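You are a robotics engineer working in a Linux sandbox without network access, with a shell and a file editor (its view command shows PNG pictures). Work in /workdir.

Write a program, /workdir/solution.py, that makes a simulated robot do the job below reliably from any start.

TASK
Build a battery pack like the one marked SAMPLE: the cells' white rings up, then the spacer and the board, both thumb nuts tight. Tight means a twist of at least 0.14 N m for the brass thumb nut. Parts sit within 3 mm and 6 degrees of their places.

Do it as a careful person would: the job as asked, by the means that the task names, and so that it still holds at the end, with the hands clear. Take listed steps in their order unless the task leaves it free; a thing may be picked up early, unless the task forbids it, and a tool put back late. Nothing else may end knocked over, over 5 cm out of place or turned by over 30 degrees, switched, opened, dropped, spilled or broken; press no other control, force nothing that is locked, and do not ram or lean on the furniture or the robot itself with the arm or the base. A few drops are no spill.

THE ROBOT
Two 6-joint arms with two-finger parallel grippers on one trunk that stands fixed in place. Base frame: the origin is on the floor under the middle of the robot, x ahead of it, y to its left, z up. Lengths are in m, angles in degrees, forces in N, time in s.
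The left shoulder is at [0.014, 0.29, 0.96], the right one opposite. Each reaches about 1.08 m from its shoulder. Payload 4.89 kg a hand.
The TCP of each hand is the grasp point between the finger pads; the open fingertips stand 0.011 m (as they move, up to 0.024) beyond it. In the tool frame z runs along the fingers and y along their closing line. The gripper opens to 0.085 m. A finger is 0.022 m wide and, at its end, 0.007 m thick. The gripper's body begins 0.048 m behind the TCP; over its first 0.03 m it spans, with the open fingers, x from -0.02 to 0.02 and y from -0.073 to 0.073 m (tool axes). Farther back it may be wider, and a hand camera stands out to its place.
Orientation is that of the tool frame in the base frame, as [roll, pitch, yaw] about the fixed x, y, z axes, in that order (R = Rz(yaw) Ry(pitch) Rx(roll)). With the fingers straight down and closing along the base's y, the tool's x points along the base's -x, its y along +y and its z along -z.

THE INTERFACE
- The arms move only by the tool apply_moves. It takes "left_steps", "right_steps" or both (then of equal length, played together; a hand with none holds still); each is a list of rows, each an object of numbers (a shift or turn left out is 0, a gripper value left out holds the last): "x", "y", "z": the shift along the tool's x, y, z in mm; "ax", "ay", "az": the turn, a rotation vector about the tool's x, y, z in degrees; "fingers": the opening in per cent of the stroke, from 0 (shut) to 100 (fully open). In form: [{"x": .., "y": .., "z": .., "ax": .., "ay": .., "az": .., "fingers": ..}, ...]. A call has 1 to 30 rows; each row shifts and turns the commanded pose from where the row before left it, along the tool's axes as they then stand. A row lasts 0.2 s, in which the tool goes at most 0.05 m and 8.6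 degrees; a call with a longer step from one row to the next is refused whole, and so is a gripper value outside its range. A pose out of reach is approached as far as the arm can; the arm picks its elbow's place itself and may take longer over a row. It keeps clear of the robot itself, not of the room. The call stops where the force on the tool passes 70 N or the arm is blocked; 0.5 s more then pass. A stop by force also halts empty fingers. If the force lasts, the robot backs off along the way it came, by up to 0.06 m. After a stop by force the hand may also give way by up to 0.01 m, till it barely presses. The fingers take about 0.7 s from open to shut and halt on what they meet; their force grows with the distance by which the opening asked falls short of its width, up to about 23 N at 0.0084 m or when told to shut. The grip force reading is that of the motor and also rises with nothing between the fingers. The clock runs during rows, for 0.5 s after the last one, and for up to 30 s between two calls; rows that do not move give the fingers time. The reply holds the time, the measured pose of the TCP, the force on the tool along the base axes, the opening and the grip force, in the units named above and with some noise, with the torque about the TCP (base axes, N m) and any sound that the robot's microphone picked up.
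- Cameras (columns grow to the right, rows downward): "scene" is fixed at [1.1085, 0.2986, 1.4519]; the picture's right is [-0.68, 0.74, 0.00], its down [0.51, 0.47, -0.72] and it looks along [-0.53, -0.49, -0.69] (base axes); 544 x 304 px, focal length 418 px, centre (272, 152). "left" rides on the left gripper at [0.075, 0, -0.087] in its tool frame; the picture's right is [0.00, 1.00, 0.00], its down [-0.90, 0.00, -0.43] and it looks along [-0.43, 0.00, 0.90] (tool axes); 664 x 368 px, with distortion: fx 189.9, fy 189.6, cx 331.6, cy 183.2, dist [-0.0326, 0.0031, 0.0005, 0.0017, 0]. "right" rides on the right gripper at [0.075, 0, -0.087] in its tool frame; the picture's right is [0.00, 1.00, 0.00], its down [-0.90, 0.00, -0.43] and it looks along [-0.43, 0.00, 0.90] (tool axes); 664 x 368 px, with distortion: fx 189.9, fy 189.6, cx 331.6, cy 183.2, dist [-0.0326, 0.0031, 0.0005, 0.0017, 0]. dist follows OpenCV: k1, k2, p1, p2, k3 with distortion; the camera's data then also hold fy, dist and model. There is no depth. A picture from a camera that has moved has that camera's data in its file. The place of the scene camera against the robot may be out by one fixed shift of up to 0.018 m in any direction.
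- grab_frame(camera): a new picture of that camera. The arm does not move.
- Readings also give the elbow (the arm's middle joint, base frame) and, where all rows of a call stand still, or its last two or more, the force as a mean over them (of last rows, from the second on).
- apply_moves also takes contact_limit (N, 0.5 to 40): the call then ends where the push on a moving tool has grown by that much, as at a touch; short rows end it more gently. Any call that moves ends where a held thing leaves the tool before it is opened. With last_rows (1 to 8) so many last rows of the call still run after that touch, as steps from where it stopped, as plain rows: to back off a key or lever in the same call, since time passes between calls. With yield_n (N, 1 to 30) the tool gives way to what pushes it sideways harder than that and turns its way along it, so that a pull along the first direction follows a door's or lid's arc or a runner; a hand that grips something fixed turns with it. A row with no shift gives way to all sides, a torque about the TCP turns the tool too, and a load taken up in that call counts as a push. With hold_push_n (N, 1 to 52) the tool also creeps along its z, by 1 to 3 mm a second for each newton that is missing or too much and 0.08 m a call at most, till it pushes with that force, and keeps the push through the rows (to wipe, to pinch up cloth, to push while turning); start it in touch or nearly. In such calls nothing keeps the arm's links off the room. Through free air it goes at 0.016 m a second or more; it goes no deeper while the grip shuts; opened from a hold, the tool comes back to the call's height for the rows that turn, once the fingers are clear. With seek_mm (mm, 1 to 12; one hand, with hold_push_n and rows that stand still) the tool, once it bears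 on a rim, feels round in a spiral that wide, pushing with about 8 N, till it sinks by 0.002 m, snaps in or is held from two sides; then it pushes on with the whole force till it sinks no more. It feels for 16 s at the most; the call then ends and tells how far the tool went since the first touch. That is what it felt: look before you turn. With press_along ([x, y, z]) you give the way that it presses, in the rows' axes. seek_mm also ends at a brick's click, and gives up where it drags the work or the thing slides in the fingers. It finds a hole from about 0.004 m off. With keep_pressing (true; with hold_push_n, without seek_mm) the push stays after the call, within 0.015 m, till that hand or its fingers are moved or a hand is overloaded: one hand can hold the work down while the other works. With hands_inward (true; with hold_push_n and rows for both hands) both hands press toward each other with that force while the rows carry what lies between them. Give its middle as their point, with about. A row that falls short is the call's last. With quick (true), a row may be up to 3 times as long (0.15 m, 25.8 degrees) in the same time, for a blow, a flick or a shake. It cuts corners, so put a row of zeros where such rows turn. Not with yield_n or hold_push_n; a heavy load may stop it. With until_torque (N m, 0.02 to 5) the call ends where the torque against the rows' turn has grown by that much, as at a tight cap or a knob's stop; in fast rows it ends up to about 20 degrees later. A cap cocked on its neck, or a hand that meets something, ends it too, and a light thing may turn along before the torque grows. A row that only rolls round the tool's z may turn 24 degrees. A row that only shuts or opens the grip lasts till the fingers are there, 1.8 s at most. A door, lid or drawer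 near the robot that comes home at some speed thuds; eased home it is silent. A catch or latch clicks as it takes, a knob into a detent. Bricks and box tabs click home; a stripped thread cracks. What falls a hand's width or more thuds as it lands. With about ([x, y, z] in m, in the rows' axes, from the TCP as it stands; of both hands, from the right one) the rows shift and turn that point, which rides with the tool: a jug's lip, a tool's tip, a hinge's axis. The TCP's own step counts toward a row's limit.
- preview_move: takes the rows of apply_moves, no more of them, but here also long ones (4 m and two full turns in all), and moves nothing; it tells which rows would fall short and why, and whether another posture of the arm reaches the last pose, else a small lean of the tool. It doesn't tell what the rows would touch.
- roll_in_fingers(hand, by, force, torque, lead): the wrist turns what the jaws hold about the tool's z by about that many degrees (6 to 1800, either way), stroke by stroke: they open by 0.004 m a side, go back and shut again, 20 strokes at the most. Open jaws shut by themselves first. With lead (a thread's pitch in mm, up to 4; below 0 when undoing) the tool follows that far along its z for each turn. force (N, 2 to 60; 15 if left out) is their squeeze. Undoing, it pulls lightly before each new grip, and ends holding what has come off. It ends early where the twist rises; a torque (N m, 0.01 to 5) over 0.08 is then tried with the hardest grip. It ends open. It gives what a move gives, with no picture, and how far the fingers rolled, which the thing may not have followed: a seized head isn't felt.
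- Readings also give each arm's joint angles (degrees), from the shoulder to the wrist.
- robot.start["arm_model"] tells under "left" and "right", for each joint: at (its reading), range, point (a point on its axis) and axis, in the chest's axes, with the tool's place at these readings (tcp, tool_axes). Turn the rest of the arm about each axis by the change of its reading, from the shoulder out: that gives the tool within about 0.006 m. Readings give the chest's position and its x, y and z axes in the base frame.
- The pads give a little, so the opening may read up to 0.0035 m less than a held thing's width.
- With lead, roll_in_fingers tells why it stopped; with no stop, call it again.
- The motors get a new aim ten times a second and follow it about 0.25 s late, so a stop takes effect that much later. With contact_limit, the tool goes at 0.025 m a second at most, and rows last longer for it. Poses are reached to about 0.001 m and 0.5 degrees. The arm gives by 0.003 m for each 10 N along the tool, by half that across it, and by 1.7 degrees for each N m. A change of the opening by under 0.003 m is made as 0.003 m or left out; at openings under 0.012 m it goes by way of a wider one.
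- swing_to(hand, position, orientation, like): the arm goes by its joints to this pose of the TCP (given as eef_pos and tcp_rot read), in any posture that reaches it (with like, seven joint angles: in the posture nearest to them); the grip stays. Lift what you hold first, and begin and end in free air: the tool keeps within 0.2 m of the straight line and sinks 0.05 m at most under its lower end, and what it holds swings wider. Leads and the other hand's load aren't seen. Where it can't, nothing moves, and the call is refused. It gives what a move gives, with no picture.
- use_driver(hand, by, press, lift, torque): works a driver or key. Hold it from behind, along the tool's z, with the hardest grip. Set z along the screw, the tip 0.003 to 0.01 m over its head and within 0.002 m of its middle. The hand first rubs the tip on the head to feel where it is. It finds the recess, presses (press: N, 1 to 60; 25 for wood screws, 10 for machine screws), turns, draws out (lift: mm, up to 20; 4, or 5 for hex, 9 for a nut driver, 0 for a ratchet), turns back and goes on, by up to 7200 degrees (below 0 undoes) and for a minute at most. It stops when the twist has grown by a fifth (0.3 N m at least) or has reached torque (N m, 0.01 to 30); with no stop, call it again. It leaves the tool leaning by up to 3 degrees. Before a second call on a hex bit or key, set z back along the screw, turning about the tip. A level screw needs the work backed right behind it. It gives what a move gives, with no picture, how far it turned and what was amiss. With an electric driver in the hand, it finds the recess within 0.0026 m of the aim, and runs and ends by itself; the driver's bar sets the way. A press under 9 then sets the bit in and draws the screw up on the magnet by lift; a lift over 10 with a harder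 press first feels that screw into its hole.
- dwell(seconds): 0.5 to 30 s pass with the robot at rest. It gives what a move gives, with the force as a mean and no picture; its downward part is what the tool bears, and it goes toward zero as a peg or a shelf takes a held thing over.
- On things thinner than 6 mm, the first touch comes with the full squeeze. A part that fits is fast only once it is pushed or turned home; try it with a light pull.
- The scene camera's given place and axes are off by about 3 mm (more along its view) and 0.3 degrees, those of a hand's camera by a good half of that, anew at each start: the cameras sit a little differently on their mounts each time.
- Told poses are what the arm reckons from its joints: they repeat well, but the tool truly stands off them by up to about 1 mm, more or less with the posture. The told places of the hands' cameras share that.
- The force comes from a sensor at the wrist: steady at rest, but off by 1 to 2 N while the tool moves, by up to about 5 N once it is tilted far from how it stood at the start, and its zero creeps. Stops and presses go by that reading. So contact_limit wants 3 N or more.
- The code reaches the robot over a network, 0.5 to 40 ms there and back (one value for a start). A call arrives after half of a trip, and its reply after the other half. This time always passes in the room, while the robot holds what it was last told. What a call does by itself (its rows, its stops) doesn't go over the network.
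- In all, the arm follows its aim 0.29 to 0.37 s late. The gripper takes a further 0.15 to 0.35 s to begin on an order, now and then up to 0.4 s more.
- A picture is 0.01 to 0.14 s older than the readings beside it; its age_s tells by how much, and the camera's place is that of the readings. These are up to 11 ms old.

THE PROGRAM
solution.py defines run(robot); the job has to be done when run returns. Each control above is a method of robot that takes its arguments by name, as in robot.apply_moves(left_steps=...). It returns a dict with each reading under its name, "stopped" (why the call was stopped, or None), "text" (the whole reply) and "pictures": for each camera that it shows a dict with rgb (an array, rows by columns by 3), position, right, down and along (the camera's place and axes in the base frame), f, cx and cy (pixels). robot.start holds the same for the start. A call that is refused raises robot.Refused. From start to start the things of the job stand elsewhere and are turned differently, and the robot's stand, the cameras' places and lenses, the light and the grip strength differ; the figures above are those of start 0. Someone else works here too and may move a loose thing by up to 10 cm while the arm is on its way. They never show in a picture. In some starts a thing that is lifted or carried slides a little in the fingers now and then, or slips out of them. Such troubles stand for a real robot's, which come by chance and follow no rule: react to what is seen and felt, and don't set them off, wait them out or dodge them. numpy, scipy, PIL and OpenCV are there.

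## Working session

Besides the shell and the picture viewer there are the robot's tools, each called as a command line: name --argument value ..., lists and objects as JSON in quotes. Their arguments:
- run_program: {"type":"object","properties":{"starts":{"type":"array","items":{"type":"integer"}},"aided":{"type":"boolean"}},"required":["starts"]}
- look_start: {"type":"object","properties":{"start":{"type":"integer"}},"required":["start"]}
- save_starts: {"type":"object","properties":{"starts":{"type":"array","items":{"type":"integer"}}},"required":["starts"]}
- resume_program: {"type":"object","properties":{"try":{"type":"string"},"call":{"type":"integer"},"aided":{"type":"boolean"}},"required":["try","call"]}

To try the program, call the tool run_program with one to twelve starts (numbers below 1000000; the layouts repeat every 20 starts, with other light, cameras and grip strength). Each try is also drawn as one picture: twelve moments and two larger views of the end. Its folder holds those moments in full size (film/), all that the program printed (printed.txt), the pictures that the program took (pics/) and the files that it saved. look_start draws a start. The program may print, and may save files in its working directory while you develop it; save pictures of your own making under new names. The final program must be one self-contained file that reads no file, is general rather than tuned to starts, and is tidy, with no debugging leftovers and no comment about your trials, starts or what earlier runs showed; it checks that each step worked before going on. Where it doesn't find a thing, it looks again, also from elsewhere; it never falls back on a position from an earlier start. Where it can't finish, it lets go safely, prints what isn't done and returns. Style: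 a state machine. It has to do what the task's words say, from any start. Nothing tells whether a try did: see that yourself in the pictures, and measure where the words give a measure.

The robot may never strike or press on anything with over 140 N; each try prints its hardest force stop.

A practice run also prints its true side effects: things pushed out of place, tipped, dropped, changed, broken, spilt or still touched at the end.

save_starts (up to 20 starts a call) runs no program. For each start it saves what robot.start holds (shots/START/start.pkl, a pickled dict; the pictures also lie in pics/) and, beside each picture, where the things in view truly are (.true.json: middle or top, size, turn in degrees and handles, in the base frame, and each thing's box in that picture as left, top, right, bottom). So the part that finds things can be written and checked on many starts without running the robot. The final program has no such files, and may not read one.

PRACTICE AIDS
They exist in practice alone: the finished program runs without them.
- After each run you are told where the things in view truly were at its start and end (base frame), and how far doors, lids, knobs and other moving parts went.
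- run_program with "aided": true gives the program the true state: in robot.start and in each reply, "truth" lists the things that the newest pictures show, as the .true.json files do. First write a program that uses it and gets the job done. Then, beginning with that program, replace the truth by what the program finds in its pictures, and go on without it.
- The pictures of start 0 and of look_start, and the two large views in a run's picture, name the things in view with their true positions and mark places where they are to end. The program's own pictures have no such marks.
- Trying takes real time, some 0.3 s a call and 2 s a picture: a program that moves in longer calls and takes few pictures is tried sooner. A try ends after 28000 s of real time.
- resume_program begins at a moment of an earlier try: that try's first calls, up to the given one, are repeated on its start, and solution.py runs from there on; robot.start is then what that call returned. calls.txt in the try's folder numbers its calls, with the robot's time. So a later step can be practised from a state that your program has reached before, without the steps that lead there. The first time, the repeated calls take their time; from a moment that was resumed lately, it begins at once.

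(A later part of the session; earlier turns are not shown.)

```bash
cd /workdir; head -c 200000 runs/014_start14/log.txt | head -400 > /tmp/log14.txt; rm runs/014_start14/log.txt; cat runs/014_start14/printed.txt; awk '!(/== choose_site/ && prev ~ /== choose_site/){print} {prev=$0}' /tmp/log14.txt | cut -c1-230; ls runs/014_start14/pics | wc -l
```

```text
Setback in choose_site: there is no room to build the pack
Setback in fetch_part: no cell is to be seen
Setback in fetch_part: the fingers met something on their way to the nut
== find_work_board t=0.0 cpu=0
== survey t=0.0 cpu=2
  look #3 left
  look #4 right
  search sample views [3, 4] [([775, 180, 747], 0.96)]
  search base views [3, 4] [([746, -21, 745], 0.95)]
  search spacer views [3, 4] [([626, -271, 755], 0.91)]
  search board views [3, 4] [([700, -207, 759], 0.86)]
  search cell views [3, 4] [([654, 92, 768], 0.83), ([664, 191, 760], 0.97), ([668, 243, 754], 0.97), ([670, 107, 751], 0.95), ([663, 141, 768], 0.74)]
  search nut views [3, 4] [([650, 39, 746], 1.0), ([552, -34, 751], 0.99), ([593, -224, 755], 0.63), ([593, -271, 755], 0.7), ([593, -256, 744], 0.65)]
== calibrate t=11.4 cpu=16
  look #5 left
  look #6 left
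  look #7 left
  look #8 left
  cal [774.5, 181.7, 748.3] rpy [1.5, -0.1, 90.0] 0.93 [1.7, 0.5, -0.2, -0.2, 0.1, 0.0]
  look #9 right
  look #10 right
  look #11 right
  look #12 right
  cal [703.0, -207.9, 758.2] rpy [1.2, -0.1, 90.0] 0.99 [-1.8, 0.2, 4.3, -0.0, 0.2, 0.1]
== choose_site t=63.9 cpu=17
  site None
  site [10.0, -10.0, 0.0] rpy [0.0, 0.0, 90.0]
!! Setback in choose_site: there is no room to build the pack
== recover t=63.9 cpu=107
== survey t=95.5 cpu=107
  look #13 left
  look #14 right
  search sample views [13, 14] [([775, 182, 750], 0.93)]
  search base views [13, 14] [([747, -18, 748], 0.85)]
  search spacer views [13, 14] [([629, -271, 753], 0.79)]
  search board views [13, 14] [([703, -208, 756], 0.88)]
  search cell views [13, 14] [([670, 245, 754], 1.0), ([670, 92, 753], 1.0), ([665, 143, 763], 0.81), ([665, 193, 763], 0.8)]
  search nut views [13, 14] [([652, 41, 746], 1.0), ([553, -34, 747], 0.92), ([596, -224, 752], 0.54), ([595, -257, 741], 0.48), ([595, -272, 753], 0.48)]
== choose_site t=107.2 cpu=120
== fetch_part t=107.2 cpu=121
  look #15 left
  look #16 left
  search cell views [15, 16] [([666, 93, 760], 0.89)]
  examine cell [666.2, 92.9, 760.4] rpy [0.1, 88.4, 0.5] moved [-3.6, 0.8, 7.4]
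  feel left left [0.4, 0.1, 0.1, -0.1, -0.3, 0.1] F [0.1, -0.3, 0.3] 
  feel left left [-0.1, 0.2, -1.1, -0.1, 0.2, 0.1] F [0.2, -0.3, 0.5] 
  take left cell w=0.018 held [-15.0, 0.0, 20.4] rpy [180.0, -89.8, 180.0] tool [650.7, 93.1, 780.4] rpy [179.9, 1.4, -179.7]
    inhand share 1.00/54
  look #17 left cell held [-14.9, -0.5, 20.1] rpy [-179.9, -89.7, -180.0] d [-0.3, -0.5, -0.1, 0.1, -0.1, -0.0]
== pass_cell t=143.8 cpu=121
    inhand share 0.81/43
  look #18 left cell held [-15.3, -0.4, 20.5] rpy [180.0, -89.3, 180.0] d [0.4, 0.0, 0.4, -0.1, -0.4, 0.0]
  look #19 right
  feel right left [-0.1, -0.1, -0.2, -0.2, 0.3, 0.2] F [-0.6, 0.0, 0.2] 
  take right cell w=0.018 held [-0.1, 0.0, 37.0] rpy [180.0, 0.3, 180.0] tool [680.8, -45.5, 903.9] rpy [179.8, 43.9, -89.8]
== seat_part t=164.8 cpu=122
    inhand share 1.00/66
  look #20 right cell held [-1.4, 0.2, 37.1] rpy [-179.9, 3.1, 180.0] d [1.3, 0.2, -0.1, 0.1, -2.7, 0.0]
  base [748.1, -17.7, 747.7] rpy [-0.0, 0.0, 90.0] d [-0.0, -1.5, -0.3, -0.1, 0.1, 0.6] share 0.99/266
  feel right left [0.4, 0.2, 0.7, 0.2, 0.1, 0.2] F [0.0, 0.6, 0.0] 
    inhand share 0.97/66
  look #21 right cell held [-0.4, -0.2, 36.5] rpy [179.9, 2.3, 180.0] d [-1.0, -0.4, 0.6, -0.1, 0.7, 0.0]
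  base [747.9, -18.0, 748.7] rpy [0.0, 0.0, 90.1] d [-0.3, 0.2, 1.0, 0.0, 0.0, 0.0] share 0.99/466
  feel right left [0.1, 0.2, -0.8, -0.0, -0.1, 0.3] F [1.0, 0.0, 0.1] 
  press (10, 3) {} moved [-0.6, -0.2, 1.6, 0.1, 0.1, 0.0] F [-0.6, -1.1, 9.6] None
  look #22 right
  base [747.5, -17.4, 748.0] rpy [0.0, 0.0, 90.2] d [0.6, 0.4, -0.6, 0.0, -0.0, 0.1] share 1.00/228
  pack [np.float64(0.1), None, None, None, None, None, None, None] shares [0.75, 0.0, 0.0, 0.0, 0.2, 0.02, 0.0, 0.15, 0.0, 0.15]
== fetch_part t=193.6 cpu=123
  look #23 left
  look #24 left
  search cell views [23, 24] [([666, 143, 760], 0.96), ([653, 121, 771], 0.54)]
  examine cell [665.9, 142.8, 760.3] rpy [0.1, 89.3, 180.0] moved [0.4, -0.4, -2.4]
  feel left left [0.2, 0.1, -0.6, -0.0, 0.0, 0.0] F [0.0, -0.3, 0.8] 
  feel left left [0.2, -0.1, 0.4, -0.4, 0.0, -0.1] F [-0.2, -0.2, 0.3] 
  take left cell w=0.018 held [14.9, 0.0, 18.7] rpy [0.0, 90.0, 0.0] tool [681.0, 142.7, 778.9] rpy [179.6, -0.7, -180.0]
    inhand share 0.93/68
  look #25 left cell held [14.8, -0.3, 18.4] rpy [-0.1, 89.6, 0.0] d [0.4, -0.3, -0.1, -0.1, -0.4, -0.0]
== pass_cell t=216.9 cpu=124
    inhand share 0.93/67
  look #26 left cell held [14.0, -0.4, 19.9] rpy [-0.0, 88.6, 0.0] d [-1.5, -0.1, -0.8, 0.1, -1.0, -0.0]
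  look #27 right
  feel right left [0.5, -0.2, 0.1, -0.3, 0.1, -0.2] F [-0.4, 0.1, -0.2] 
  take right cell w=0.018 held [-0.3, 0.0, 37.0] rpy [180.0, 0.1, 180.0] tool [678.5, -45.2, 902.8] rpy [180.0, 44.9, -89.7]
== seat_part t=237.7 cpu=125
    inhand share 0.99/74
  look #28 right cell held [1.4, -0.0, 38.3] rpy [-180.0, -2.2, 180.0] d [-1.6, -0.0, -1.3, 0.0, 2.3, -0.0]
  base [747.7, -17.2, 747.5] rpy [-0.0, 0.0, 90.3] d [0.2, -0.2, -0.6, -0.0, 0.0, 0.1] share 0.99/238
  feel right left [0.6, 0.3, 0.2, -0.0, 0.1, -0.1] F [0.2, 0.2, 0.8] 
    inhand share 0.95/73
  look #29 right cell held [2.6, -0.2, 37.4] rpy [180.0, -2.8, 180.0] d [-1.2, -0.1, 0.9, -0.0, 0.6, 0.0]
  base [747.4, -17.6, 748.7] rpy [0.0, 0.0, 90.4] d [-0.4, 0.3, 1.3, 0.0, 0.0, 0.0] share 1.00/410
  feel right left [-0.3, -0.5, -13.9, 0.0, 0.1, -0.0] F [0.5, 0.6, -0.3] STOP
  press (10, 3) {} moved [0.1, 0.4, 10.9, -0.0, 0.0, -0.1] F [-0.9, -1.3, 9.9] None
  press (10, 3) {'seek_mm': 3} moved [1.9, 0.6, 2.4, 0.6, -0.3, 1.1] F [2.4, -0.8, 8.4] None
  look #30 right
  base [747.6, -17.2, 748.0] rpy [0.0, 0.0, 93.4] d [0.4, -0.2, -0.7, 0.0, -0.0, 3.0] share 1.00/205
  pack [np.float64(0.2), np.float64(-0.2), None, None, None, None, None, None] shares [0.72, 0.74, 0.0, 0.0, 0.12, 0.04, 0.0, 0.14, 0.0, 0.17]
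== fetch_part t=278.4 cpu=126
  look #31 left
  look #32 left
  search cell views [31, 32] [([666, 193, 760], 0.96)]
  examine cell [666.3, 192.9, 759.7] rpy [-0.0, 89.9, 179.9] moved [1.6, 0.1, -3.7]
  feel left left [0.2, 0.2, 1.2, 0.1, 0.4, -0.3] F [0.3, -0.2, -0.1] 
  feel left left [-1.4, 0.1, -0.0, 0.1, -0.1, -0.2] F [-0.9, 0.1, 0.3] 
  take left cell w=0.018 held [16.4, 0.0, 19.3] rpy [180.0, 89.9, 180.0] tool [682.7, 193.1, 779.0] rpy [-179.9, 0.0, -179.9]
    inhand share 0.91/68
  look #33 left cell held [16.7, -0.2, 18.6] rpy [-180.0, 89.9, 180.0] d [0.6, -0.2, 0.3, 0.0, -0.0, 0.0]
== pass_cell t=305.1 cpu=127
    inhand share 0.92/68
  look #34 left cell held [15.9, -0.4, 20.2] rpy [-0.0, 89.0, 0.0] d [-1.6, -0.2, -0.8, -0.0, -1.1, -0.0]
  look #35 right
  feel right left [-0.3, -0.7, 0.8, 0.3, 0.1, -0.0] F [0.4, -0.3, -0.1] 
  take right cell w=0.018 held [0.3, 0.0, 36.0] rpy [180.0, 0.0, 180.0] tool [680.4, -44.7, 901.1] rpy [179.6, 45.7, -90.1]
== seat_part t=325.9 cpu=127
    inhand share 0.91/64
  look #36 right cell held [-0.1, 0.1, 36.7] rpy [180.0, 0.4, 180.0] d [0.4, 0.1, -0.7, -0.0, -0.4, -0.0]
  base [748.1, -17.1, 747.3] rpy [-0.0, -0.0, 93.5] d [0.1, -0.5, -0.7, -0.0, -0.0, 0.1] share 0.99/203
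  feel right left [-0.3, 0.2, -0.3, 0.0, -0.3, -0.0] F [0.0, 0.3, 0.3] 
    inhand share 0.93/67
  look #37 right cell held [1.0, -0.2, 36.0] rpy [180.0, -0.1, 180.0] d [-1.1, -0.3, 0.8, -0.0, 0.5, 0.0]
  base [747.8, -17.5, 748.7] rpy [0.0, 0.0, 93.6] d [-0.4, 0.3, 1.4, 0.0, 0.0, 0.1] share 0.98/324
  feel right left [0.1, 0.2, -2.0, -0.2, -0.2, 0.1] F [0.8, -0.7, 3.1] 
  press (10, 3) {} moved [0.1, -0.2, -0.0, 0.0, -0.1, -0.0] F [-0.7, -0.8, 9.1] None
  look #38 right
  base [747.1, -16.5, 748.0] rpy [0.0, 0.0, 93.2] d [1.0, 0.6, -0.7, 0.0, -0.0, -0.3] share 1.00/183
  pack [np.float64(0.3), np.float64(-0.2), np.float64(0.1), None, None, None, None, None] shares [0.73, 0.74, 0.75, 0.0, 0.08, 0.03, 0.0, 0.12, 0.0, 0.2]
== fetch_part t=350.7 cpu=129
  look #39 left
  look #40 left
  search cell views [39, 40] [([666, 243, 761], 0.91)]
  examine cell [666.3, 243.0, 761.3] rpy [-178.9, 86.5, -179.4] moved [-3.2, -2.5, 7.8]
  feel left left [-0.8, -0.1, -0.3, 0.0, -0.2, -0.1] F [-0.3, -0.4, 1.1] 
  feel left left [0.5, 1.0, -0.9, -0.0, 0.3, 0.4] F [-0.3, -0.2, 0.8] 
  take left cell w=0.018 held [-15.2, 0.0, 20.1] rpy [0.0, -89.7, 0.0] tool [652.2, 243.0, 782.3] rpy [180.0, -3.2, 179.2]
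    inhand share 0.98/53
  look #41 left cell held [-14.3, -0.2, 20.1] rpy [179.9, -85.1, 180.0] d [-0.1, -0.2, -1.0, -0.1, -5.2, -0.0]
== pass_cell t=374.0 cpu=130
    inhand share 0.87/46
  look #42 left cell held [-14.5, -0.5, 19.8] rpy [179.8, -87.0, 180.0] d [-0.3, -0.2, 0.3, -0.1, 1.9, 0.0]
  look #43 right
  feel right left [-0.6, 0.2, -0.1, -0.2, -0.0, -0.1] F [-0.3, 0.1, -0.1] 
  take right cell w=0.018 held [0.6, 0.0, 37.0] rpy [180.0, -0.0, 180.0] tool [681.3, -45.4, 902.1] rpy [180.0, 46.8, -89.0]
== seat_part t=394.5 cpu=130
    inhand share 0.99/70
  look #44 right cell held [0.1, -0.1, 37.5] rpy [179.9, -0.2, -180.0] d [0.4, -0.1, -0.6, -0.1, 0.1, 0.0]
  base [747.5, -16.3, 747.1] rpy [-0.0, -0.0, 93.2] d [0.3, -0.4, -0.9, -0.0, -0.0, -0.0] share 0.99/155
  feel right left [0.6, -1.0, -0.1, 0.0, 0.1, 0.3] F [1.1, -0.1, 0.0] 
    inhand share 0.89/67
  look #45 right cell held [1.9, -0.2, 36.8] rpy [-180.0, -0.4, -180.0] d [-1.8, -0.2, 0.7, 0.1, 0.2, 0.0]
  base [747.1, -16.6, 748.7] rpy [0.0, -0.0, 93.2] d [-0.3, 0.4, 1.6, 0.0, 0.0, -0.0] share 1.00/240
  feel right left [0.3, -0.0, 0.4, -0.1, 0.3, -0.2] F [0.6, 0.3, 0.6] 
  press (10, 3) {} moved [-0.3, -0.2, 0.0, 0.0, 0.0, 0.0] F [-1.3, -0.9, 10.3] None
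  look #46 right
  base [747.0, -16.2, 748.3] rpy [-0.0, 0.0, 92.8] d [0.4, 0.0, -0.4, -0.0, 0.0, -0.3] share 1.00/157
  pack [np.float64(0.0), np.float64(-0.5), np.float64(-0.1), np.float64(-0.3), None, None, None, None] shares [0.72, 0.72, 0.75, 0.72, 0.14, 0.04, 0.0, 0.0, 0.0, 0.13]
== fetch_part t=422.7 cpu=131
  look #47 right
  look #48 right
  search spacer views [47, 48] [([628, -270, 755], 0.82)]
  examine spacer [628.5, -270.1, 755.3] rpy [-3.1, -7.6, 83.4] moved [-0.1, 1.0, 2.6]
  feel right left [-0.7, -0.9, 0.2, 0.2, -0.2, -0.1] F [0.5, 0.1, 0.6] 
  feel right left [-0.7, -0.1, 0.4, -0.2, 0.4, -0.1] F [0.6, 0.2, 1.0] 
  take right spacer w=0.03 held [0.7, 0.0, 23.5] rpy [180.0, 0.4, 180.0] tool [628.3, -272.4, 778.7] rpy [179.8, 7.2, -96.7]
    inhand share 0.88/168
  look #49 right spacer held [1.3, 0.1, 23.2] rpy [179.8, 0.9, 180.0] d [-0.6, 0.1, 0.3, -0.2, -0.5, 0.0]
== seat_part t=448.7 cpu=132
    inhand share 0.89/179
  look #50 right spacer held [1.4, -0.2, 23.2] rpy [179.9, 0.2, -179.9] d [-0.1, -0.3, 0.0, 0.1, 0.7, -0.1]
  base [746.5, -16.4, 748.2] rpy [0.0, -0.0, 92.9] d [-0.2, 0.5, -0.0, 0.0, -0.0, 0.1] share 1.00/65
    inhand share 0.80/151
  look #51 right spacer held [1.5, -0.2, 22.7] rpy [178.2, 0.5, 179.9] d [-0.1, -0.0, 0.5, -1.7, -0.3, 0.2]
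  base [746.9, -16.6, 747.4] rpy [0.0, -0.0, 93.0] d [-0.2, -0.4, -0.8, 0.0, -0.0, 0.1] share 1.00/166
  feel right left [0.1, -0.2, -2.0, 0.2, -0.0, 0.2] F [0.3, 0.8, 2.5] 
  press (10, 3) {} moved [-0.1, -0.1, -0.0, 0.0, 0.0, 0.0] F [-0.9, 0.0, 8.6] None
  look #52 right
  base [747.9, -15.9, 747.0] rpy [-0.0, 0.0, 92.9] d [0.6, -1.0, -0.4, -0.0, 0.0, -0.1] share 1.00/101
  pack [np.float64(1.0), np.float64(0.8), np.float64(0.8), np.float64(0.5), np.float64(0.4), None, None, None] shares [0.56, 0.55, 0.65, 0.55, 0.55, 0.07, 0.09, 0.08, 0.08, 0.13]
== fetch_part t=473.6 cpu=134
  look #53 right
  look #54 right
  search board views [53, 54] [([703, -208, 758], 0.99)]
  examine board [703.1, -208.0, 758.1] rpy [1.7, 0.1, 89.9] moved [0.5, 0.1, 1.6]
  feel right left [-0.1, -0.0, -0.8, 0.2, -0.1, 0.1] F [-0.7, 0.5, 0.9] 
  feel right left [0.0, 0.1, 0.3, -0.3, -0.1, 0.1] F [0.3, 0.5, 1.0] 
  take right board w=0.03 held [-0.0, 0.0, 20.3] rpy [180.0, -0.1, 180.0] tool [703.1, -208.0, 778.4] rpy [179.7, 0.0, -90.2]
    inhand share 1.00/197
  look #55 right board held [0.8, -0.1, 21.7] rpy [180.0, 0.2, -179.9] d [-0.8, -0.1, -1.3, -0.0, -0.3, -0.1]
== seat_part t=494.4 cpu=135
    inhand share 1.00/193
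  look #56 right board held [0.7, -0.0, 21.9] rpy [-180.0, 0.4, -179.9] d [0.1, 0.0, -0.2, 0.0, -0.2, 0.0]
  base [747.7, -16.5, 747.0] rpy [-0.0, 0.0, 92.3] d [-0.6, 0.3, -0.0, 0.0, -0.0, -0.6] share 0.94/44
    inhand share 0.95/190
  look #57 right board held [0.9, -0.1, 21.2] rpy [180.0, -0.4, -179.8] d [-0.2, -0.1, 0.7, -0.0, 0.8, -0.1]
  base [747.2, -16.4, 747.0] rpy [0.0, -0.0, 92.8] d [0.1, 0.5, -0.0, 0.0, -0.0, 0.5] share 1.00/86
  feel right left [0.4, -0.4, -2.3, -0.1, 0.5, 0.2] F [0.4, 0.2, 1.2] STOP
  press (6, 3) {} moved [0.1, 0.1, 0.0, 0.3, -0.1, 0.0] F [0.9, -0.1, 5.5] None
  look #58 right
  base [748.0, -16.1, 746.9] rpy [-0.0, -0.0, 92.7] d [0.3, -0.8, -0.1, -0.0, -0.0, -0.1] share 1.00/101
  pack [None, np.float64(7.7), np.float64(7.6), np.float64(-0.0), np.float64(-0.1), np.float64(1.1), None, None] shares [0.36, 1.0, 1.0, 0.51, 0.95, 0.93, 0.23, 0.23, 0.24, 0.28]
== fetch_part t=519.2 cpu=136
!! Setback in fetch_part: no cell is to be seen
== recover t=519.2 cpu=136
== survey t=521.3 cpu=136
  look #59 left
  look #60 right
  search sample views [59, 60] [([746, -17, 746], 0.99), ([776, 182, 750], 0.84)]
  search base views [59, 60] [([769, 182, 744], 0.5)]
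  search cell views [59, 60] [([784, 195, 753], 0.48), ([784, 224, 752], 0.42)]
  search nut views [59, 60] [([652, 41, 745], 1.0), ([553, -34, 747], 0.9), ([846, 387, 746], 0.83), ([837, 113, 756], 0.78), ([596, -224, 752], 0.56), ([594, -268, 756], 0.65), ([595, -289, 740], 0.52), ([845, 223, 746], 0.62), (
  look #61 left
  look #62 right
  search sample views [59, 60, 61, 62] [([776, 182, 750], 0.86), ([747, -21, 744], 0.99)]
  search base views [59, 60, 61, 62] [([747, -16, 750], 0.49)]
  search cell views [59, 60, 61, 62] []
  search nut views [59, 60, 61, 62] [([650, 44, 755], 0.9), ([554, -34, 746], 0.89), ([798, -49, 749], 0.87), ([598, -220, 756], 0.83), ([790, 19, 750], 0.8), ([797, -138, 748], 0.8), ([773, -22, 747], 0.78), ([596, -287, 749], 0.
  look #63 left
  look #64 right
  search sample views [59, 60, 61, 62, 63, 64] [([776, 182, 750], 0.86), ([747, -21, 744], 0.99), ([752, -40, 741], 0.9), ([757, -64, 738], 0.8)]
  search base views [59, 60, 61, 62, 63, 64] [([747, -16, 750], 0.47)]
  search cell views [59, 60, 61, 62, 63, 64] []
  search nut views [59, 60, 61, 62, 63, 64] [([650, 44, 755], 0.88), ([553, -36, 743], 1.0), ([798, -49, 749], 0.87), ([598, -220, 756], 0.83), ([790, 19, 750], 0.8), ([797, -138, 748], 0.8), ([773, -22, 747], 0.78), ([596, -287, 
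  look #65 left
  look #66 right
  search sample views [59, 60, 61, 62, 63, 64, 65, 66] [([777, 182, 748], 1.0), ([745, -16, 747], 1.0), ([752, -40, 741], 0.9), ([757, -64, 738], 0.8)]
  search base views [59, 60, 61, 62, 63, 64, 65, 66] [([658, 198, 746], 0.65), ([747, -16, 750], 0.45)]
  search cell views [59, 60, 61, 62, 63, 64, 65, 66] []
  search nut views [59, 60, 61, 62, 63, 64, 65, 66] [([650, 44, 755], 0.88), ([553, -36, 743], 1.0), ([764, -103, 743], 0.95), ([798, -49, 749], 0.87), ([598, -220, 756], 0.83), ([790, 19, 750], 0.8), ([797, -138, 748], 0.8), ([77
  look #67 left
  look #68 right
  search sample views [59, 60, 61, 62, 63, 64, 65, 66, 67, 68] [([777, 182, 748], 1.0), ([745, -16, 747], 1.0), ([752, -40, 741], 0.9), ([757, -64, 738], 0.8)]
  search base views [59, 60, 61, 62, 63, 64, 65, 66, 67, 68] [([748, -24, 740], 0.7), ([751, -3, 738], 0.68), ([658, 198, 746], 0.65)]
  search cell views [59, 60, 61, 62, 63, 64, 65, 66, 67, 68] []
  search nut views [59, 60, 61, 62, 63, 64, 65, 66, 67, 68] [([650, 44, 755], 0.86), ([553, -36, 743], 1.0), ([756, 73, 748], 0.95), ([598, -220, 756], 0.83), ([596, -287, 749], 0.74), ([596, -256, 749], 0.73)]
  look #69 right
  base [749.0, -16.2, 745.1] rpy [0.0, -0.0, 92.7] d [8.0, -1.6, 5.2, 0.1, -0.2, -0.1] share 0.87/99
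  pack [np.float64(8.2), np.float64(7.9), np.float64(7.6), np.float64(7.9), np.float64(0.4), np.float64(2.1), None, None] shares [0.7, 0.97, 1.0, 0.81, 0.83, 0.81, 0.25, 0.23, 0.25, 0.23]
  search sample views [59, 60, 61, 62, 63, 64, 65, 66, 67, 68] [([777, 182, 748], 1.0), ([745, -16, 747], 1.0), ([752, -40, 741], 0.9), ([757, -64, 738], 0.8)]
  search base views [59, 60, 61, 62, 63, 64, 65, 66, 67, 68] [([748, -24, 740], 0.7), ([751, -3, 738], 0.68), ([658, 198, 746], 0.65)]
  search nut views [59, 60, 61, 62, 63, 64, 65, 66, 67, 68] [([650, 44, 755], 0.86), ([553, -36, 743], 1.0), ([756, 73, 748], 0.95), ([598, -220, 756], 0.83), ([596, -287, 749], 0.74), ([596, -256, 749], 0.73)]
== fetch_part t=693.9 cpu=304
  look #70 right
  look #71 right
  search nut views [70, 71] [([596, -224, 747], 0.75), ([596, -256, 748], 0.56)]
  examine nut [596.2, -224.2, 747.5] rpy [161.1, 71.1, -20.3] moved [-1.8, -4.7, -8.4]
  feel right left [0.2, -0.0, -0.8, 0.1, -0.1, 0.0] F [0.8, 0.7, 0.4] 
  feel right left [5.7, 0.2, -9.7, 0.1, 0.5, 0.0] F [0.4, 0.9, 1.4] STOP
!! Setback in fetch_part: the fingers met something on their way to the nut
== recover t=742.1 cpu=308
== survey t=744.6 cpu=308
  look #72 left
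  look #73 right
  search sample views [72, 73] [([746, -17, 746], 0.99), ([775, 182, 751], 0.76)]
  search base views [72, 73] [([767, 183, 747], 0.55)]
  search nut views [72, 73] [([652, 41, 746], 1.0), ([554, -34, 747], 0.86), ([838, 114, 756], 0.79), ([847, 389, 746], 0.79), ([594, -224, 752], 0.55), ([837, 211, 756], 0.67), ([838, 276, 754], 0.66), ([595, -288, 740], 0.56)]
  look #74 left
  look #75 right
  search sample views [72, 73, 74, 75] [([776, 182, 748], 1.0), ([746, -17, 746], 0.99)]
  search base views [72, 73, 74, 75] [([748, -10, 742], 0.65)]
  search nut views [72, 73, 74, 75] [([650, 44, 755], 0.86), ([554, -34, 746], 0.83), ([789, 20, 747], 0.87), ([799, -49, 748], 0.86), ([797, -138, 748], 0.83), ([598, -220, 755], 0.8), ([764, -10, 747], 0.78), ([596, -287, 748], 
  look #76 left
  look #77 right
  search sample views [72, 73, 74, 75, 76, 77] [([776, 182, 748], 1.0), ([746, -17, 746], 0.99), ([752, -40, 740], 0.86), ([758, -63, 737], 0.8)]
  search base views [72, 73, 74, 75, 76, 77] [([748, -10, 742], 0.65)]
  search nut views [72, 73, 74, 75, 76, 77] [([650, 44, 755], 0.85), ([553, -36, 743], 1.0), ([789, 20, 747], 0.87), ([799, -49, 748], 0.86), ([797, -138, 748], 0.83), ([598, -220, 755], 0.8), ([764, -10, 747], 0.78), ([596, -287,
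  look #78 left
  look #79 right
  search sample views [72, 73, 74, 75, 76, 77, 78, 79] [([776, 182, 748], 1.0), ([745, -16, 747], 1.0), ([752, -40, 740], 0.86), ([758, -63, 737], 0.8)]
  search base views [72, 73, 74, 75, 76, 77, 78, 79] [([747, -16, 750], 0.46), ([658, 198, 746], 0.64)]
  search nut views [72, 73, 74, 75, 76, 77, 78, 79] [([650, 44, 755], 0.85), ([553, -36, 743], 1.0), ([789, 20, 747], 0.87), ([799, -49, 748], 0.86), ([797, -138, 748], 0.83), ([598, -220, 755], 0.8), ([764, -10, 747], 0.78), ([59
  look #80 left
  look #81 right
  search sample views [72, 73, 74, 75, 76, 77, 78, 79, 80, 81] [([776, 182, 748], 1.0), ([745, -16, 747], 1.0), ([752, -40, 740], 0.86), ([758, -63, 737], 0.8)]
  search base views [72, 73, 74, 75, 76, 77, 78, 79, 80, 81] [([752, -1, 738], 0.68), ([749, -27, 738], 0.66), ([658, 198, 746], 0.64)]
  search nut views [72, 73, 74, 75, 76, 77, 78, 79, 80, 81] [([650, 44, 755], 0.84), ([553, -36, 743], 1.0), ([764, -102, 747], 0.86), ([797, -138, 748], 0.8), ([598, -220, 755], 0.8), ([596, -287, 748], 0.74), ([596, -256, 749], 
== choose_site t=871.7 cpu=423
164
```

```bash
cd /workdir; cat src/a_head.py src/b_shapes.py src/c_parts.py
```

```text
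"""Build the battery pack: four cells, spacer, protection board and two thumb nuts."""
import itertools
from functools import cached_property, lru_cache

import cv2
import numpy as np
from scipy.spatial.transform import Rotation

MM = 0.001
EX, EY, EZ = np.eye(3)


# ---------------------------------------------------------------- poses (4 x 4 matrices)

def unit(v):
    return v / np.maximum(np.linalg.norm(v, axis=-1, keepdims=True), 1e-12)


def pose(at=(0, 0, 0), axes=np.eye(3)):
    m = np.eye(4)
    m[:3, :3], m[:3, 3] = axes, at
    return m


def shift(x=0.0, y=0.0, z=0.0):
    return pose((x, y, z))


def turn(axis, degrees):
    return pose(axes=Rotation.from_rotvec(unit(np.asarray(axis, float)) * degrees, degrees=True).as_matrix())


def twist(v):
    """The pose of a shift (m) and a rotation vector (rad)."""
    return pose(v[:3], Rotation.from_rotvec(v[3:]).as_matrix())


def untwist(m):
    return np.r_[m[:3, 3], Rotation.from_matrix(m[:3, :3]).as_rotvec()]


def inv(m):
    return pose(-m[:3, :3].T @ m[:3, 3], m[:3, :3].T)


def carry(m, points):
    return np.asarray(points) @ m[:3, :3].T + m[:3, 3]


def frame(at, z, x):
    """The pose with this z axis whose x axis lies nearest to x."""
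    z = unit(np.asarray(z, float))
    y = unit(np.cross(z, x))
    return pose(at, np.column_stack([np.cross(y, z), y, z]))


def flat(at, yaw):
    return pose(at) @ turn(EZ, yaw)


def yaw_of(m):
    return np.degrees(np.arctan2(m[1, 0], m[0, 0]))


def angle(a, b):
    return np.degrees(np.arccos(np.clip(unit(a) @ unit(b), -1, 1)))


def tilt_of(m):
    return angle(m[:3, 2], EZ)


def apart(a, b):
    """Distance (m) and angle (degrees) between two poses."""
    v = untwist(inv(a) @ b)
    return np.linalg.norm(v[:3]), np.degrees(np.linalg.norm(v[3:]))


def squared(m):
    """The pose turned about its z axis so that its y axis lies nearest to the line on which the jaws close."""
    return frame(m[:3, 3], m[:3, 2], np.cross(EY, m[:3, 2]))


def wrap(degrees, period=360):
    return (degrees + period / 2) % period - period / 2


# ---------------------------------------------------------------- shapes

class Prism:
    """An upright box or cylinder in a part's frame, given in mm; tint is the colour that sets it off."""

    def __init__(self, x, y, half, z0, z1, tint=None, corner=0.0, bores=()):
        self.at = np.array([x, y]) * MM
        self.round = np.isscalar(half)
        self.half = np.ones(2) * half * MM
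        self.z = np.array([z0, z1]) * MM
        self.tint, self.corner, self.bores = tint, corner * MM, bores

    def span(self, eye, rays):
        """Where the rays enter and leave the prism; they miss it where they leave before they enter."""
        rays = np.where(np.abs(rays) < 1e-9, 1e-9, rays)
        low = np.r_[self.at - self.half, self.z[0]]
        high = np.r_[self.at + self.half, self.z[1]]
        a, b = (low - eye) / rays, (high - eye) / rays
        enter, leave = np.minimum(a, b).max(-1), np.maximum(a, b).min(-1)
        if self.round:
            off, run = eye[:2] - self.at, rays[..., :2]
            square = (run ** 2).sum(-1)
            middle = -(run @ off) / square
            chord = middle ** 2 - (off @ off - self.half[0] ** 2) / square
            root = np.sign(chord) * np.sqrt(np.abs(chord))
            enter, leave = np.maximum(enter, middle - root), np.minimum(leave, middle + root)
        return enter, leave

    def first_hit(self, eye, rays):
        enter, leave = self.span(eye, rays)
        start = enter
        for bore in self.bores:
            a, b = bore.span(eye, rays)
            start = np.where((a <= enter + 1e-6) & (b > enter), b + 1e-6, start)
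        return np.where((start < leave) & (leave > 0), start, np.inf)

    def distance(self, points):
        """How far the points are outside the prism; below zero inside it."""
        off = np.abs(points[:, :2] - self.at)
        if self.round:
            side = np.linalg.norm(off, axis=1) - self.half[0]
        else:
            side = np.linalg.norm(np.maximum(off - self.half, 0), axis=1) + np.minimum((off - self.half).max(1), 0)
        up = np.maximum(self.z[0] - points[:, 2], points[:, 2] - self.z[1])
        return np.hypot(np.maximum(side, 0), np.maximum(up, 0)) + np.minimum(np.maximum(side, up), 0)

    def skin(self, pitch):
        """Points all over the prism's surface."""
        low, high = np.r_[self.at - self.half, self.z[0]], np.r_[self.at + self.half, self.z[1]]
        ticks = [np.linspace(a, b, int(np.ceil((b - a) / pitch)) + 1) for a, b in zip(low, high)]
        points = np.stack(np.meshgrid(*ticks), -1).reshape(-1, 3)
        points = points[(np.isclose(points, low) | np.isclose(points, high)).any(1)]
        if self.round:
            off = points[:, :2] - self.at
            points[:, :2] = self.at + off / np.maximum(np.linalg.norm(off, axis=1, keepdims=True) / self.half[0], 1)
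        return points

    def outline(self, pitch):
        """Points and outward normals around the cross-section."""
        if self.round:
            a = np.linspace(0, 2 * np.pi, max(16, int(2 * np.pi * self.half[0] / pitch)), endpoint=False)
            normals = np.column_stack([np.cos(a), np.sin(a)])
            return self.at + normals * self.half[0], normals
        points, normals = [], []
        for n in np.array([[1., 0], [-1, 0], [0, 1], [0, -1]]):
            side = np.abs(n[::-1])
            reach = side @ self.half - self.corner - 1.5 * MM
            s = np.linspace(-reach, reach, max(3, int(2 * reach / pitch)))
            points.append(self.at + n * self.half + np.outer(s, side))
            normals.append(np.tile(n, (len(s), 1)))
        return np.vstack(points), np.vstack(normals)

    def edges(self, eye, pitch, heights=None):
        """Points, tangents and outward directions of the edges that may bound the prism, seen from eye."""
        xy, n = self.outline(pitch)
        found = [(np.c_[xy, np.full(len(xy), z)], np.c_[-n[:, 1], n[:, 0], 0 * n[:, 0]], np.c_[n, 0 * n[:, 0]])
                 for z in (self.z if heights is None else heights)]
        off = eye[:2] - self.at
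        if heights is None and self.round and np.linalg.norm(off) > 1.5 * self.half[0]:
            zs = np.arange(self.z[0] + 1.5 * MM, self.z[1] - 1.4 * MM, pitch)
            for side in (1, -1):
                a = np.arctan2(off[1], off[0]) + side * np.arccos(self.half[0] / np.linalg.norm(off))
                out = np.array([np.cos(a), np.sin(a), 0])
                found.append((np.r_[self.at, 0] + out * self.half[0] + np.outer(zs, EZ),
                              np.tile(EZ, (len(zs), 1)), np.tile(out, (len(zs), 1))))
        return [np.vstack(column) for column in zip(*found)]


class Shape:
    """Solid prisms, and marks that the camera can tell on them: flat patches, or the upper edges of bands."""

    def __init__(self, solids, marks=(), pitch=2.0):
        self.solids, self.marks, self.pitch = solids, marks, pitch * MM
        low = np.min([np.r_[s.at - s.half, s.z[0]] for s in solids], axis=0) / MM
        high = np.max([np.r_[s.at + s.half, s.z[1]] for s in solids], axis=0) / MM
        self.hull = Prism(*(low + high)[:2] / 2, (high - low)[:2] / 2, low[2], high[2])

    @cached_property
    def skin(self):
        return np.vstack([solid.skin(4 * MM) for solid in self.solids])

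    def distance(self, points):
        return np.min([solid.distance(points) for solid in self.solids], axis=0)

    def first_hit(self, eye, rays):
        hits = self.hull.first_hit(eye, rays)
        near = np.isfinite(hits)
        hits[near] = np.min([solid.first_hit(eye, rays[near]) for solid in self.solids], axis=0)
        return hits

    def contour(self, eye, pixel):
        """The outline and the marks' borders seen from eye: points, outward directions and tints."""
        found = []
        for prism in self.solids:
            if prism.tint is None:
                continue
            for source in [prism] + [bore for bore in prism.bores if bore.tint]:
                points, tangents, _ = source.edges(eye, self.pitch, None if source is prism else prism.z)
                rays = points - eye
                across = unit(np.cross(rays, tangents))
                step = across * np.linalg.norm(rays, axis=1, keepdims=True) * pixel
                free = [np.isinf(self.first_hit(eye, rays + step * k)) for k in (0.1, 2, -0.1, -2)]
                ahead, behind = free[0] & free[1] & ~free[2], free[2] & free[3] & ~free[0]
                keep = ahead | behind
                found.append((points[keep], np.where(ahead[:, None], across, -across)[keep], source.tint))
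        for mark in self.marks:
            points, tangents, out = mark.edges(eye, self.pitch * 0.7, mark.z[1:])
            band = mark.z[0] < mark.z[1]
            out = np.tile(EZ, (len(out), 1)) if band else out
            rays = points - eye
            across = unit(np.cross(rays, tangents))
            facing = (across * out).sum(1)
            across *= np.sign(facing)[:, None]
            near = 1 - 1.5 * MM / np.linalg.norm(rays, axis=1)
            keep = np.abs(facing) > 0.3
            for k in (-1.2 * MM, 0, 1.2 * MM):
                keep &= self.first_hit(eye, rays + out * k) > near
            found.append((points[keep], across[keep], mark.tint))
        return (np.vstack([f[0] for f in found]), np.vstack([f[1] for f in found]),
                np.concatenate([[TINT_NAMES.index(f[2])] * len(f[0]) for f in found]).astype(int))


# Mixes of red, green and blue that are higher on a surface than around it.
TINTS = {
    "dark": (-0.33, -0.33, -0.33),
    "bright": (0.33, 0.33, 0.33),
    "blue": (-1.0, 0.0, 0.75),
    "green": (-0.8, 0.9, -0.35),
    "tinned": (0.9, 0.0, 0.1),
    "gold": (1.0, 0.0, -0.2),
    "brass": (0.6, 0.25, -0.85),
    "orange": (0.9, -0.2, -0.7),
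    "slate": (-1.5, 0.0, 1.5),
}
TINT_NAMES = list(TINTS)


class Thing:
    """A shape at a pose."""

    def __init__(self, shape, where):
        self.shape, self.pose, self.at = shape, where, where[:3, 3]

    @cached_property
    def skin(self):
        return carry(self.pose, self.shape.skin)

    def moved(self, by):
        return Thing(self.shape, by @ self.pose)

    def hides(self, eye, points, beyond=1.0):
        """Which rays from eye meet the thing before they have gone that share of the way to the points."""
        back = inv(self.pose)
        return self.shape.first_hit(carry(back, eye), (points - eye) @ back[:3, :3].T) < beyond

    def gap(self, others, enough=0.04):
        """The distance to the nearest of the other things, or enough if that is less."""
        points = carry(inv(self.pose), np.vstack([np.zeros((0, 3))] + [other.skin for other in others]))
        return self.shape.distance(points[self.shape.hull.distance(points) < enough]).min(initial=enough)


# ---------------------------------------------------------------- the parts (mm)

# Mixes of red, green and blue that are higher on a surface than around it.
TINTS = {
    "dark": (-0.33, -0.33, -0.33),
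    "bright": (0.33, 0.33, 0.33),
    "blue": (-1.0, 0.0, 0.75),
    "green": (-0.8, 0.9, -0.35),
    "tinned": (0.9, 0.0, 0.1),
    "gold": (1.0, 0.0, -0.2),
    "brass": (0.6, 0.25, -0.85),
    "orange": (0.9, -0.2, -0.7),
    "slate": (-1.5, 0.0, 1.5),
}
TINT_NAMES = list(TINTS)

# Long parts lie along their x axis; z is up when they sit in the pack.
CUPS = (36, 12, -12, -36)
STUDS = (-62, 62)
PLATE_TOP, CUP_TOP, POST_TOP, CELL_TOP, STUD_TOP = 6, 18, 48, 71, 84
NUT_HOME = 79
PAD_HALF = 11

DOWN = pose(axes=np.diag([-1.0, 1.0, -1.0]))


class Part(Shape):
    """A kind of part.

    paint, half, level: its colour, its half size, and the height of that patch over the work board.
    origin: the height of its origin under that patch. width: what the jaws close on.
    mouth, home: how far over its seat it first meets the pack, and where a push (N) leaves it."""

    name = paint = half = level = origin = width = mouth = None
    home, push, round = 0, 10, False
    slack = (10, 10, 8, 12, 8, 8)
    yaws = range(0, 180, 10)

    def guesses(self, patch):
        """The poses that a patch of its paint may stand for."""
        return [patch @ shift(z=-self.origin * MM)]

    def refine(self, where, views, cover):
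        return fit(self, views, where, self.slack, cover=cover)

    def pinches(self, where):
        """Ways to grip it, as (cost, pose of the tool with its origin between the fingertips)."""
        raise NotImplementedError

    def lies(self):
        """Ways to lay it down, as turns from its own axes, the best first."""
        return [np.eye(4)]


class Base(Part):
    name, paint, half, level, origin, width = "base", "base", (74, 30), 4, 5, 24

    def __init__(self):
        cups = [Prism(x, 0, 12.2, PLATE_TOP, CUP_TOP, "dark", bores=[Prism(x, 0, 9.8, PLATE_TOP, 20)]) for x in CUPS]
        posts = [Prism(x, 0, 5.6, PLATE_TOP, POST_TOP, "dark") for x in STUDS]
        studs = [Prism(x, 0, 2.5, POST_TOP, STUD_TOP) for x in STUDS]
        feet = [Prism(0, 0, (66, 22), 0, 2.2)]
        super().__init__([Prism(0, 0, (74, 30), 2.2, PLATE_TOP, "dark", corner=5)] + cups + posts + studs + feet,
                         [Prism(x, 0, 4.6, 7, 7, "bright") for x in CUPS])

    def pinches(self, where):
        for yaw, pitch, roll in itertools.product((0, 180), (0, -10, 10, -20, 20), (0, -6, 6)):
            height = PLATE_TOP + 2 + PAD_HALF * np.sin(np.radians(abs(pitch))) + 0.3 * abs(roll)
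            yield (abs(pitch) + 3 * abs(roll),
                   where @ flat((0, 0, height * MM), yaw) @ DOWN @ turn(EY, pitch) @ turn(EX, roll))


class Strip(Part):
    """A long flat part, gripped across; depth is where the fingertips go, from its underside."""

    half, width, depth = (72, 15), 30, None

    def pinches(self, where):
        along = where[:3, 0]
        level = frame(where[:3, 3], EZ - along * along[2], along)
        for yaw, x, pitch in itertools.product((0, 180), (0, -12, 12, -24, 24), (0, -15, 15)):
            height = self.depth - self.half[1] * abs(where[2, 1]) + PAD_HALF * np.sin(np.radians(abs(pitch))) / 2
            yield abs(x) / 2 + 2 * abs(pitch), level @ flat((x * MM, 0, height * MM), yaw) @ DOWN @ turn(EY, pitch)


class Spacer(Strip):
    name, paint, level, origin, depth = "spacer", "spacer", 12, 7, 1
    mouth = STUD_TOP - POST_TOP

    def __init__(self):
        holes = [Prism(x, 0, 10, -1, 9, "blue") for x in CUPS]
        bosses = [Prism(x, 0, 7.2, 8, 23, "blue") for x in STUDS]
        super().__init__([Prism(0, 0, self.half, 0, 8, "blue", corner=1, bores=holes)] + bosses,
                         [Prism(x, 0, 2.9, 23, 23, "dark") for x in STUDS])


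class Board(Strip):
    name, paint, level, origin, depth = "board", "board", 12, 2, -2.5
    mouth, push = STUD_TOP - CELL_TOP, 6

    def __init__(self):
        rings = [Prism(x, 0, 7.1, 2, 2, "gold") for x in STUDS]
        pads = [Prism(x, 0, (4.6, 6.6), 2, 2, "tinned", corner=0.5) for x in (CUPS[0], CUPS[-1])]
        super().__init__([Prism(0, 0, self.half, 0.7, 2, "green"), Prism(0, 0, (7, 16), 2, 8)], rings + pads)


class Sample(Part):
    """The finished pack, known by its board."""

    name, paint, half, level, origin = "sample", "board", (66, 15), CELL_TOP + 2, CELL_TOP + 2
    slack = (10, 10, 8, 0.5, 0.5, 8)

    def __init__(self):
        top = self.level
        pads = [Prism(x, 0, (4.6, 6.6), top, top, "tinned", corner=0.5) for x in (CUPS[0], CUPS[-1])]
        super().__init__([Prism(0, 0, Strip.half, top - 1.3, top, "green"), Prism(0, 0, (7, 16), top, top + 6)]
                         + [Prism(x, 0, 11.5, top, top + 12) for x in STUDS], pads)


class Cell(Part):
    """Its origin is in its middle, the white ring at +z."""

    name, paint, half, level, origin, width = "cell", "cell", (28, 9), 13, 0, 18.4
    mouth, round = CUP_TOP - PLATE_TOP, True
    slack = (6, 6, 6, 8, 8, 0.1)
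    radius, end, ring = 9.2, 32.5, 8.5

    def __init__(self):
        sleeve = self.end - self.ring
        super().__init__([Prism(0, 0, self.radius, -self.end, sleeve, "orange"), Prism(0, 0, self.radius, sleeve, self.end)],
                         [Prism(0, 0, self.radius, 0, sleeve, "orange")], pitch=1.5)

    def guesses(self, patch):
        return [patch @ turn(EY, 90) @ shift(z=self.ring / 2 * MM)]

    def ring_light(self, where, view):
        """How light the picture is where the ring should be."""
        towards = carry(inv(where), view.eye[:3, 3]) * (1, 1, 0)
        spots = unit(towards) * self.radius + np.outer(self.end - self.ring * np.array([0.35, 0.5, 0.65]), EZ)
        return view.colours(view.project(carry(where, spots * MM)))[:, 0].mean()

    def refine(self, where, views, cover):
        turned = where @ shift(z=-self.ring * MM) @ turn(EX, 180)
        fits = [fit(self, views, guess, self.slack, cover=cover) for guess in (where, turned)]
        abeam = min(views, key=lambda view: abs(unit(view.eye[:3, 3] - where[:3, 3]) @ where[:3, 2]))
        return max(fits, key=lambda found: self.ring_light(found.pose, abeam))

    def pinches(self, where):
        axis = where[:3, 2]
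        level = frame(where[:3, 3], EZ - axis * axis[2], axis)
        for yaw, x, pitch in itertools.product((0, 180), (-15, -9, -21), (0, -15, 15)):
            height = -5 + PAD_HALF * np.sin(np.radians(abs(pitch))) / 2
            yield abs(x + 15) + abs(pitch), level @ flat((x * MM, 0, height * MM), yaw) @ DOWN @ turn(EY, pitch)

    def lies(self):
        return [turn(EY, side * slope) for slope in (90, 60, 45) for side in (1, -1)]


class Nut(Part):
    """Its origin is in its middle, the hub at -z."""

    name, paint, half, level, origin, width = "nut", "nut", (9, 9), 6, 3, 21.2
    mouth, home, push, round = STUD_TOP + 6 - NUT_HOME, 5, 5, True
    slack = (5, 5, 6, 15, 15, 0.1)
    yaws = range(0, 90, 45)
    wheel = (-3, 6)

    def __init__(self):
        super().__init__([Prism(0, 0, self.width / 2, *self.wheel, "brass"), Prism(0, 0, 6, -6, self.wheel[0], "brass")],
                         [Prism(0, 0, 2.6, z, z, "dark") for z in (6, -6)], pitch=1.0)

    def guesses(self, patch):
        upright = patch @ shift(z=-self.origin * MM)
        others = [turn(EX, 180)] + [turn(EZ, yaw) @ turn(EY, 90) for yaw in range(0, 360, 45)]
        return [upright] + [upright @ other for other in others]

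    def refine(self, where, views, cover):
        other_way = where @ shift(z=sum(self.wheel) * MM) @ turn(EX, 180)
        fits = [fit(self, views, guess, self.slack, cover=cover) for guess in (where, other_way)]
        return max(fits, key=lambda found: found.share + 0.02 * found.pose[2, 2])

    def pinches(self, where):
        tilt, middle = tilt_of(where), carry(where, EZ * np.mean(self.wheel) * MM)
        if tilt < 8:
            stances = [(abs(pitch), yaw, pitch) for yaw in range(0, 360, 15) for pitch in (0, -12, 12)]
        else:
            way = np.degrees(np.arctan2(where[1, 2], where[0, 2]))
            yaws = [way] if tilt < 170 else range(0, 360, 30)
            leans = [lean for lean in (tilt, 50, 40, 30, 15, 0) if lean <= min(tilt, 50)]
            stances = [(min(tilt, 50) - lean, yaw + 90 - 90 * side, -side * lean)
                       for yaw in yaws for lean in leans for side in (1, -1)]
        lowest = Thing(self, where).skin[:, 2].min()
        for cost, yaw, pitch in stances:
            aside = np.clip(pitch / 40, -1, 1) * -7 * MM
            pinch = flat(middle, yaw) @ DOWN @ turn(EY, pitch) @ shift(aside, 0, 3.5 * MM)
            corner = pinch[2, 3] - PAD_HALF * MM * abs(pinch[2, 0])
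            yield cost, shift(z=max(0, lowest + 0.8 * MM - corner)) @ pinch

    def lies(self):
        return [turn(EY, side * slope) for slope in (0, 15, 30, 45, 90) for side in (1, -1)]


BASE, SPACER, BOARD, SAMPLE, CELL, NUT = Base(), Spacer(), Board(), Sample(), Cell(), Nut()
PACK = Shape([Prism(0, 0, (75, 31), 0, 8), Prism(0, 0, (74, 16), 8, 87)])

# The places of the parts on the base, in the order of the work.
SEATS = ([Thing(CELL, shift(x * MM, 0, (PLATE_TOP + CELL.end) * MM)) for x in CUPS]
         + [Thing(SPACER, shift(z=POST_TOP * MM)), Thing(BOARD, shift(z=CELL_TOP * MM))]
         + [Thing(NUT, shift(x * MM, 0, NUT_HOME * MM)) for x in STUDS])

# The work board: x points away from the robot, z = 0 is its top.
BENCH_HALF, BENCH_THICK = (120, 300), 8
BENCH = Shape([Prism(0, 0, BENCH_HALF, -BENCH_THICK, 0, "slate", corner=12)], pitch=6.0)
BENCH_RESTS = Shape([Prism(x, y, (11, 4), 0, 10) for x in (-66, 0) for y in (-229, -151)]
                    + [Prism(-35, y, (20, 11), 0, 4) for y in (110, 160, 210, 260)])


def fingertip(opening):
    """How far the fingertips stand beyond the TCP."""
    return np.interp(opening, (0.018, 0.03, 0.045, 0.06, 0.075, 0.085), (24.3, 23.6, 22.0, 19.3, 15.0, 11.0)) * MM


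def hand_front(opening):
    """What the hand hides from its camera, in the tool frame."""
    half, tip = opening / MM / 2, fingertip(opening) / MM
    inner = min(half, 11)
    return Shape([Prism(0, side * (half + 5.5), (11.5, 6), tip - 40, tip + 0.5) for side in (1, -1)]
                 + [Prism(0, side * (inner + 75) / 2, (20, (75 - inner) / 2), -80, tip - 35) for side in (1, -1)]
                 + [Prism(0, 0, (22, 45), -80, -46)])


@lru_cache(maxsize=32)
def hand_body(opening):
    """The fingers, their links, the gripper's body and the camera, in the tool frame."""
    half, tip = opening / MM / 2, fingertip(opening) / MM
    fingers = [Prism(0, side * (half + thick / 2), (wide, thick / 2), tip - back, tip - front)
               for side in (1, -1) for wide, thick, back, front in ((PAD_HALF, 7.5, 14, 0), (PAD_HALF, 13, 38, 14), (20, 30, 55, 38))]
    return Shape(fingers + [Prism(0, 0, (20, 73), -80, -30), Prism(0, 0, 42, -260, -80),
                            Prism(-42, 0, (13, 18), -115, -80), Prism(70, 0, (28, 15), -115, -82)])
```

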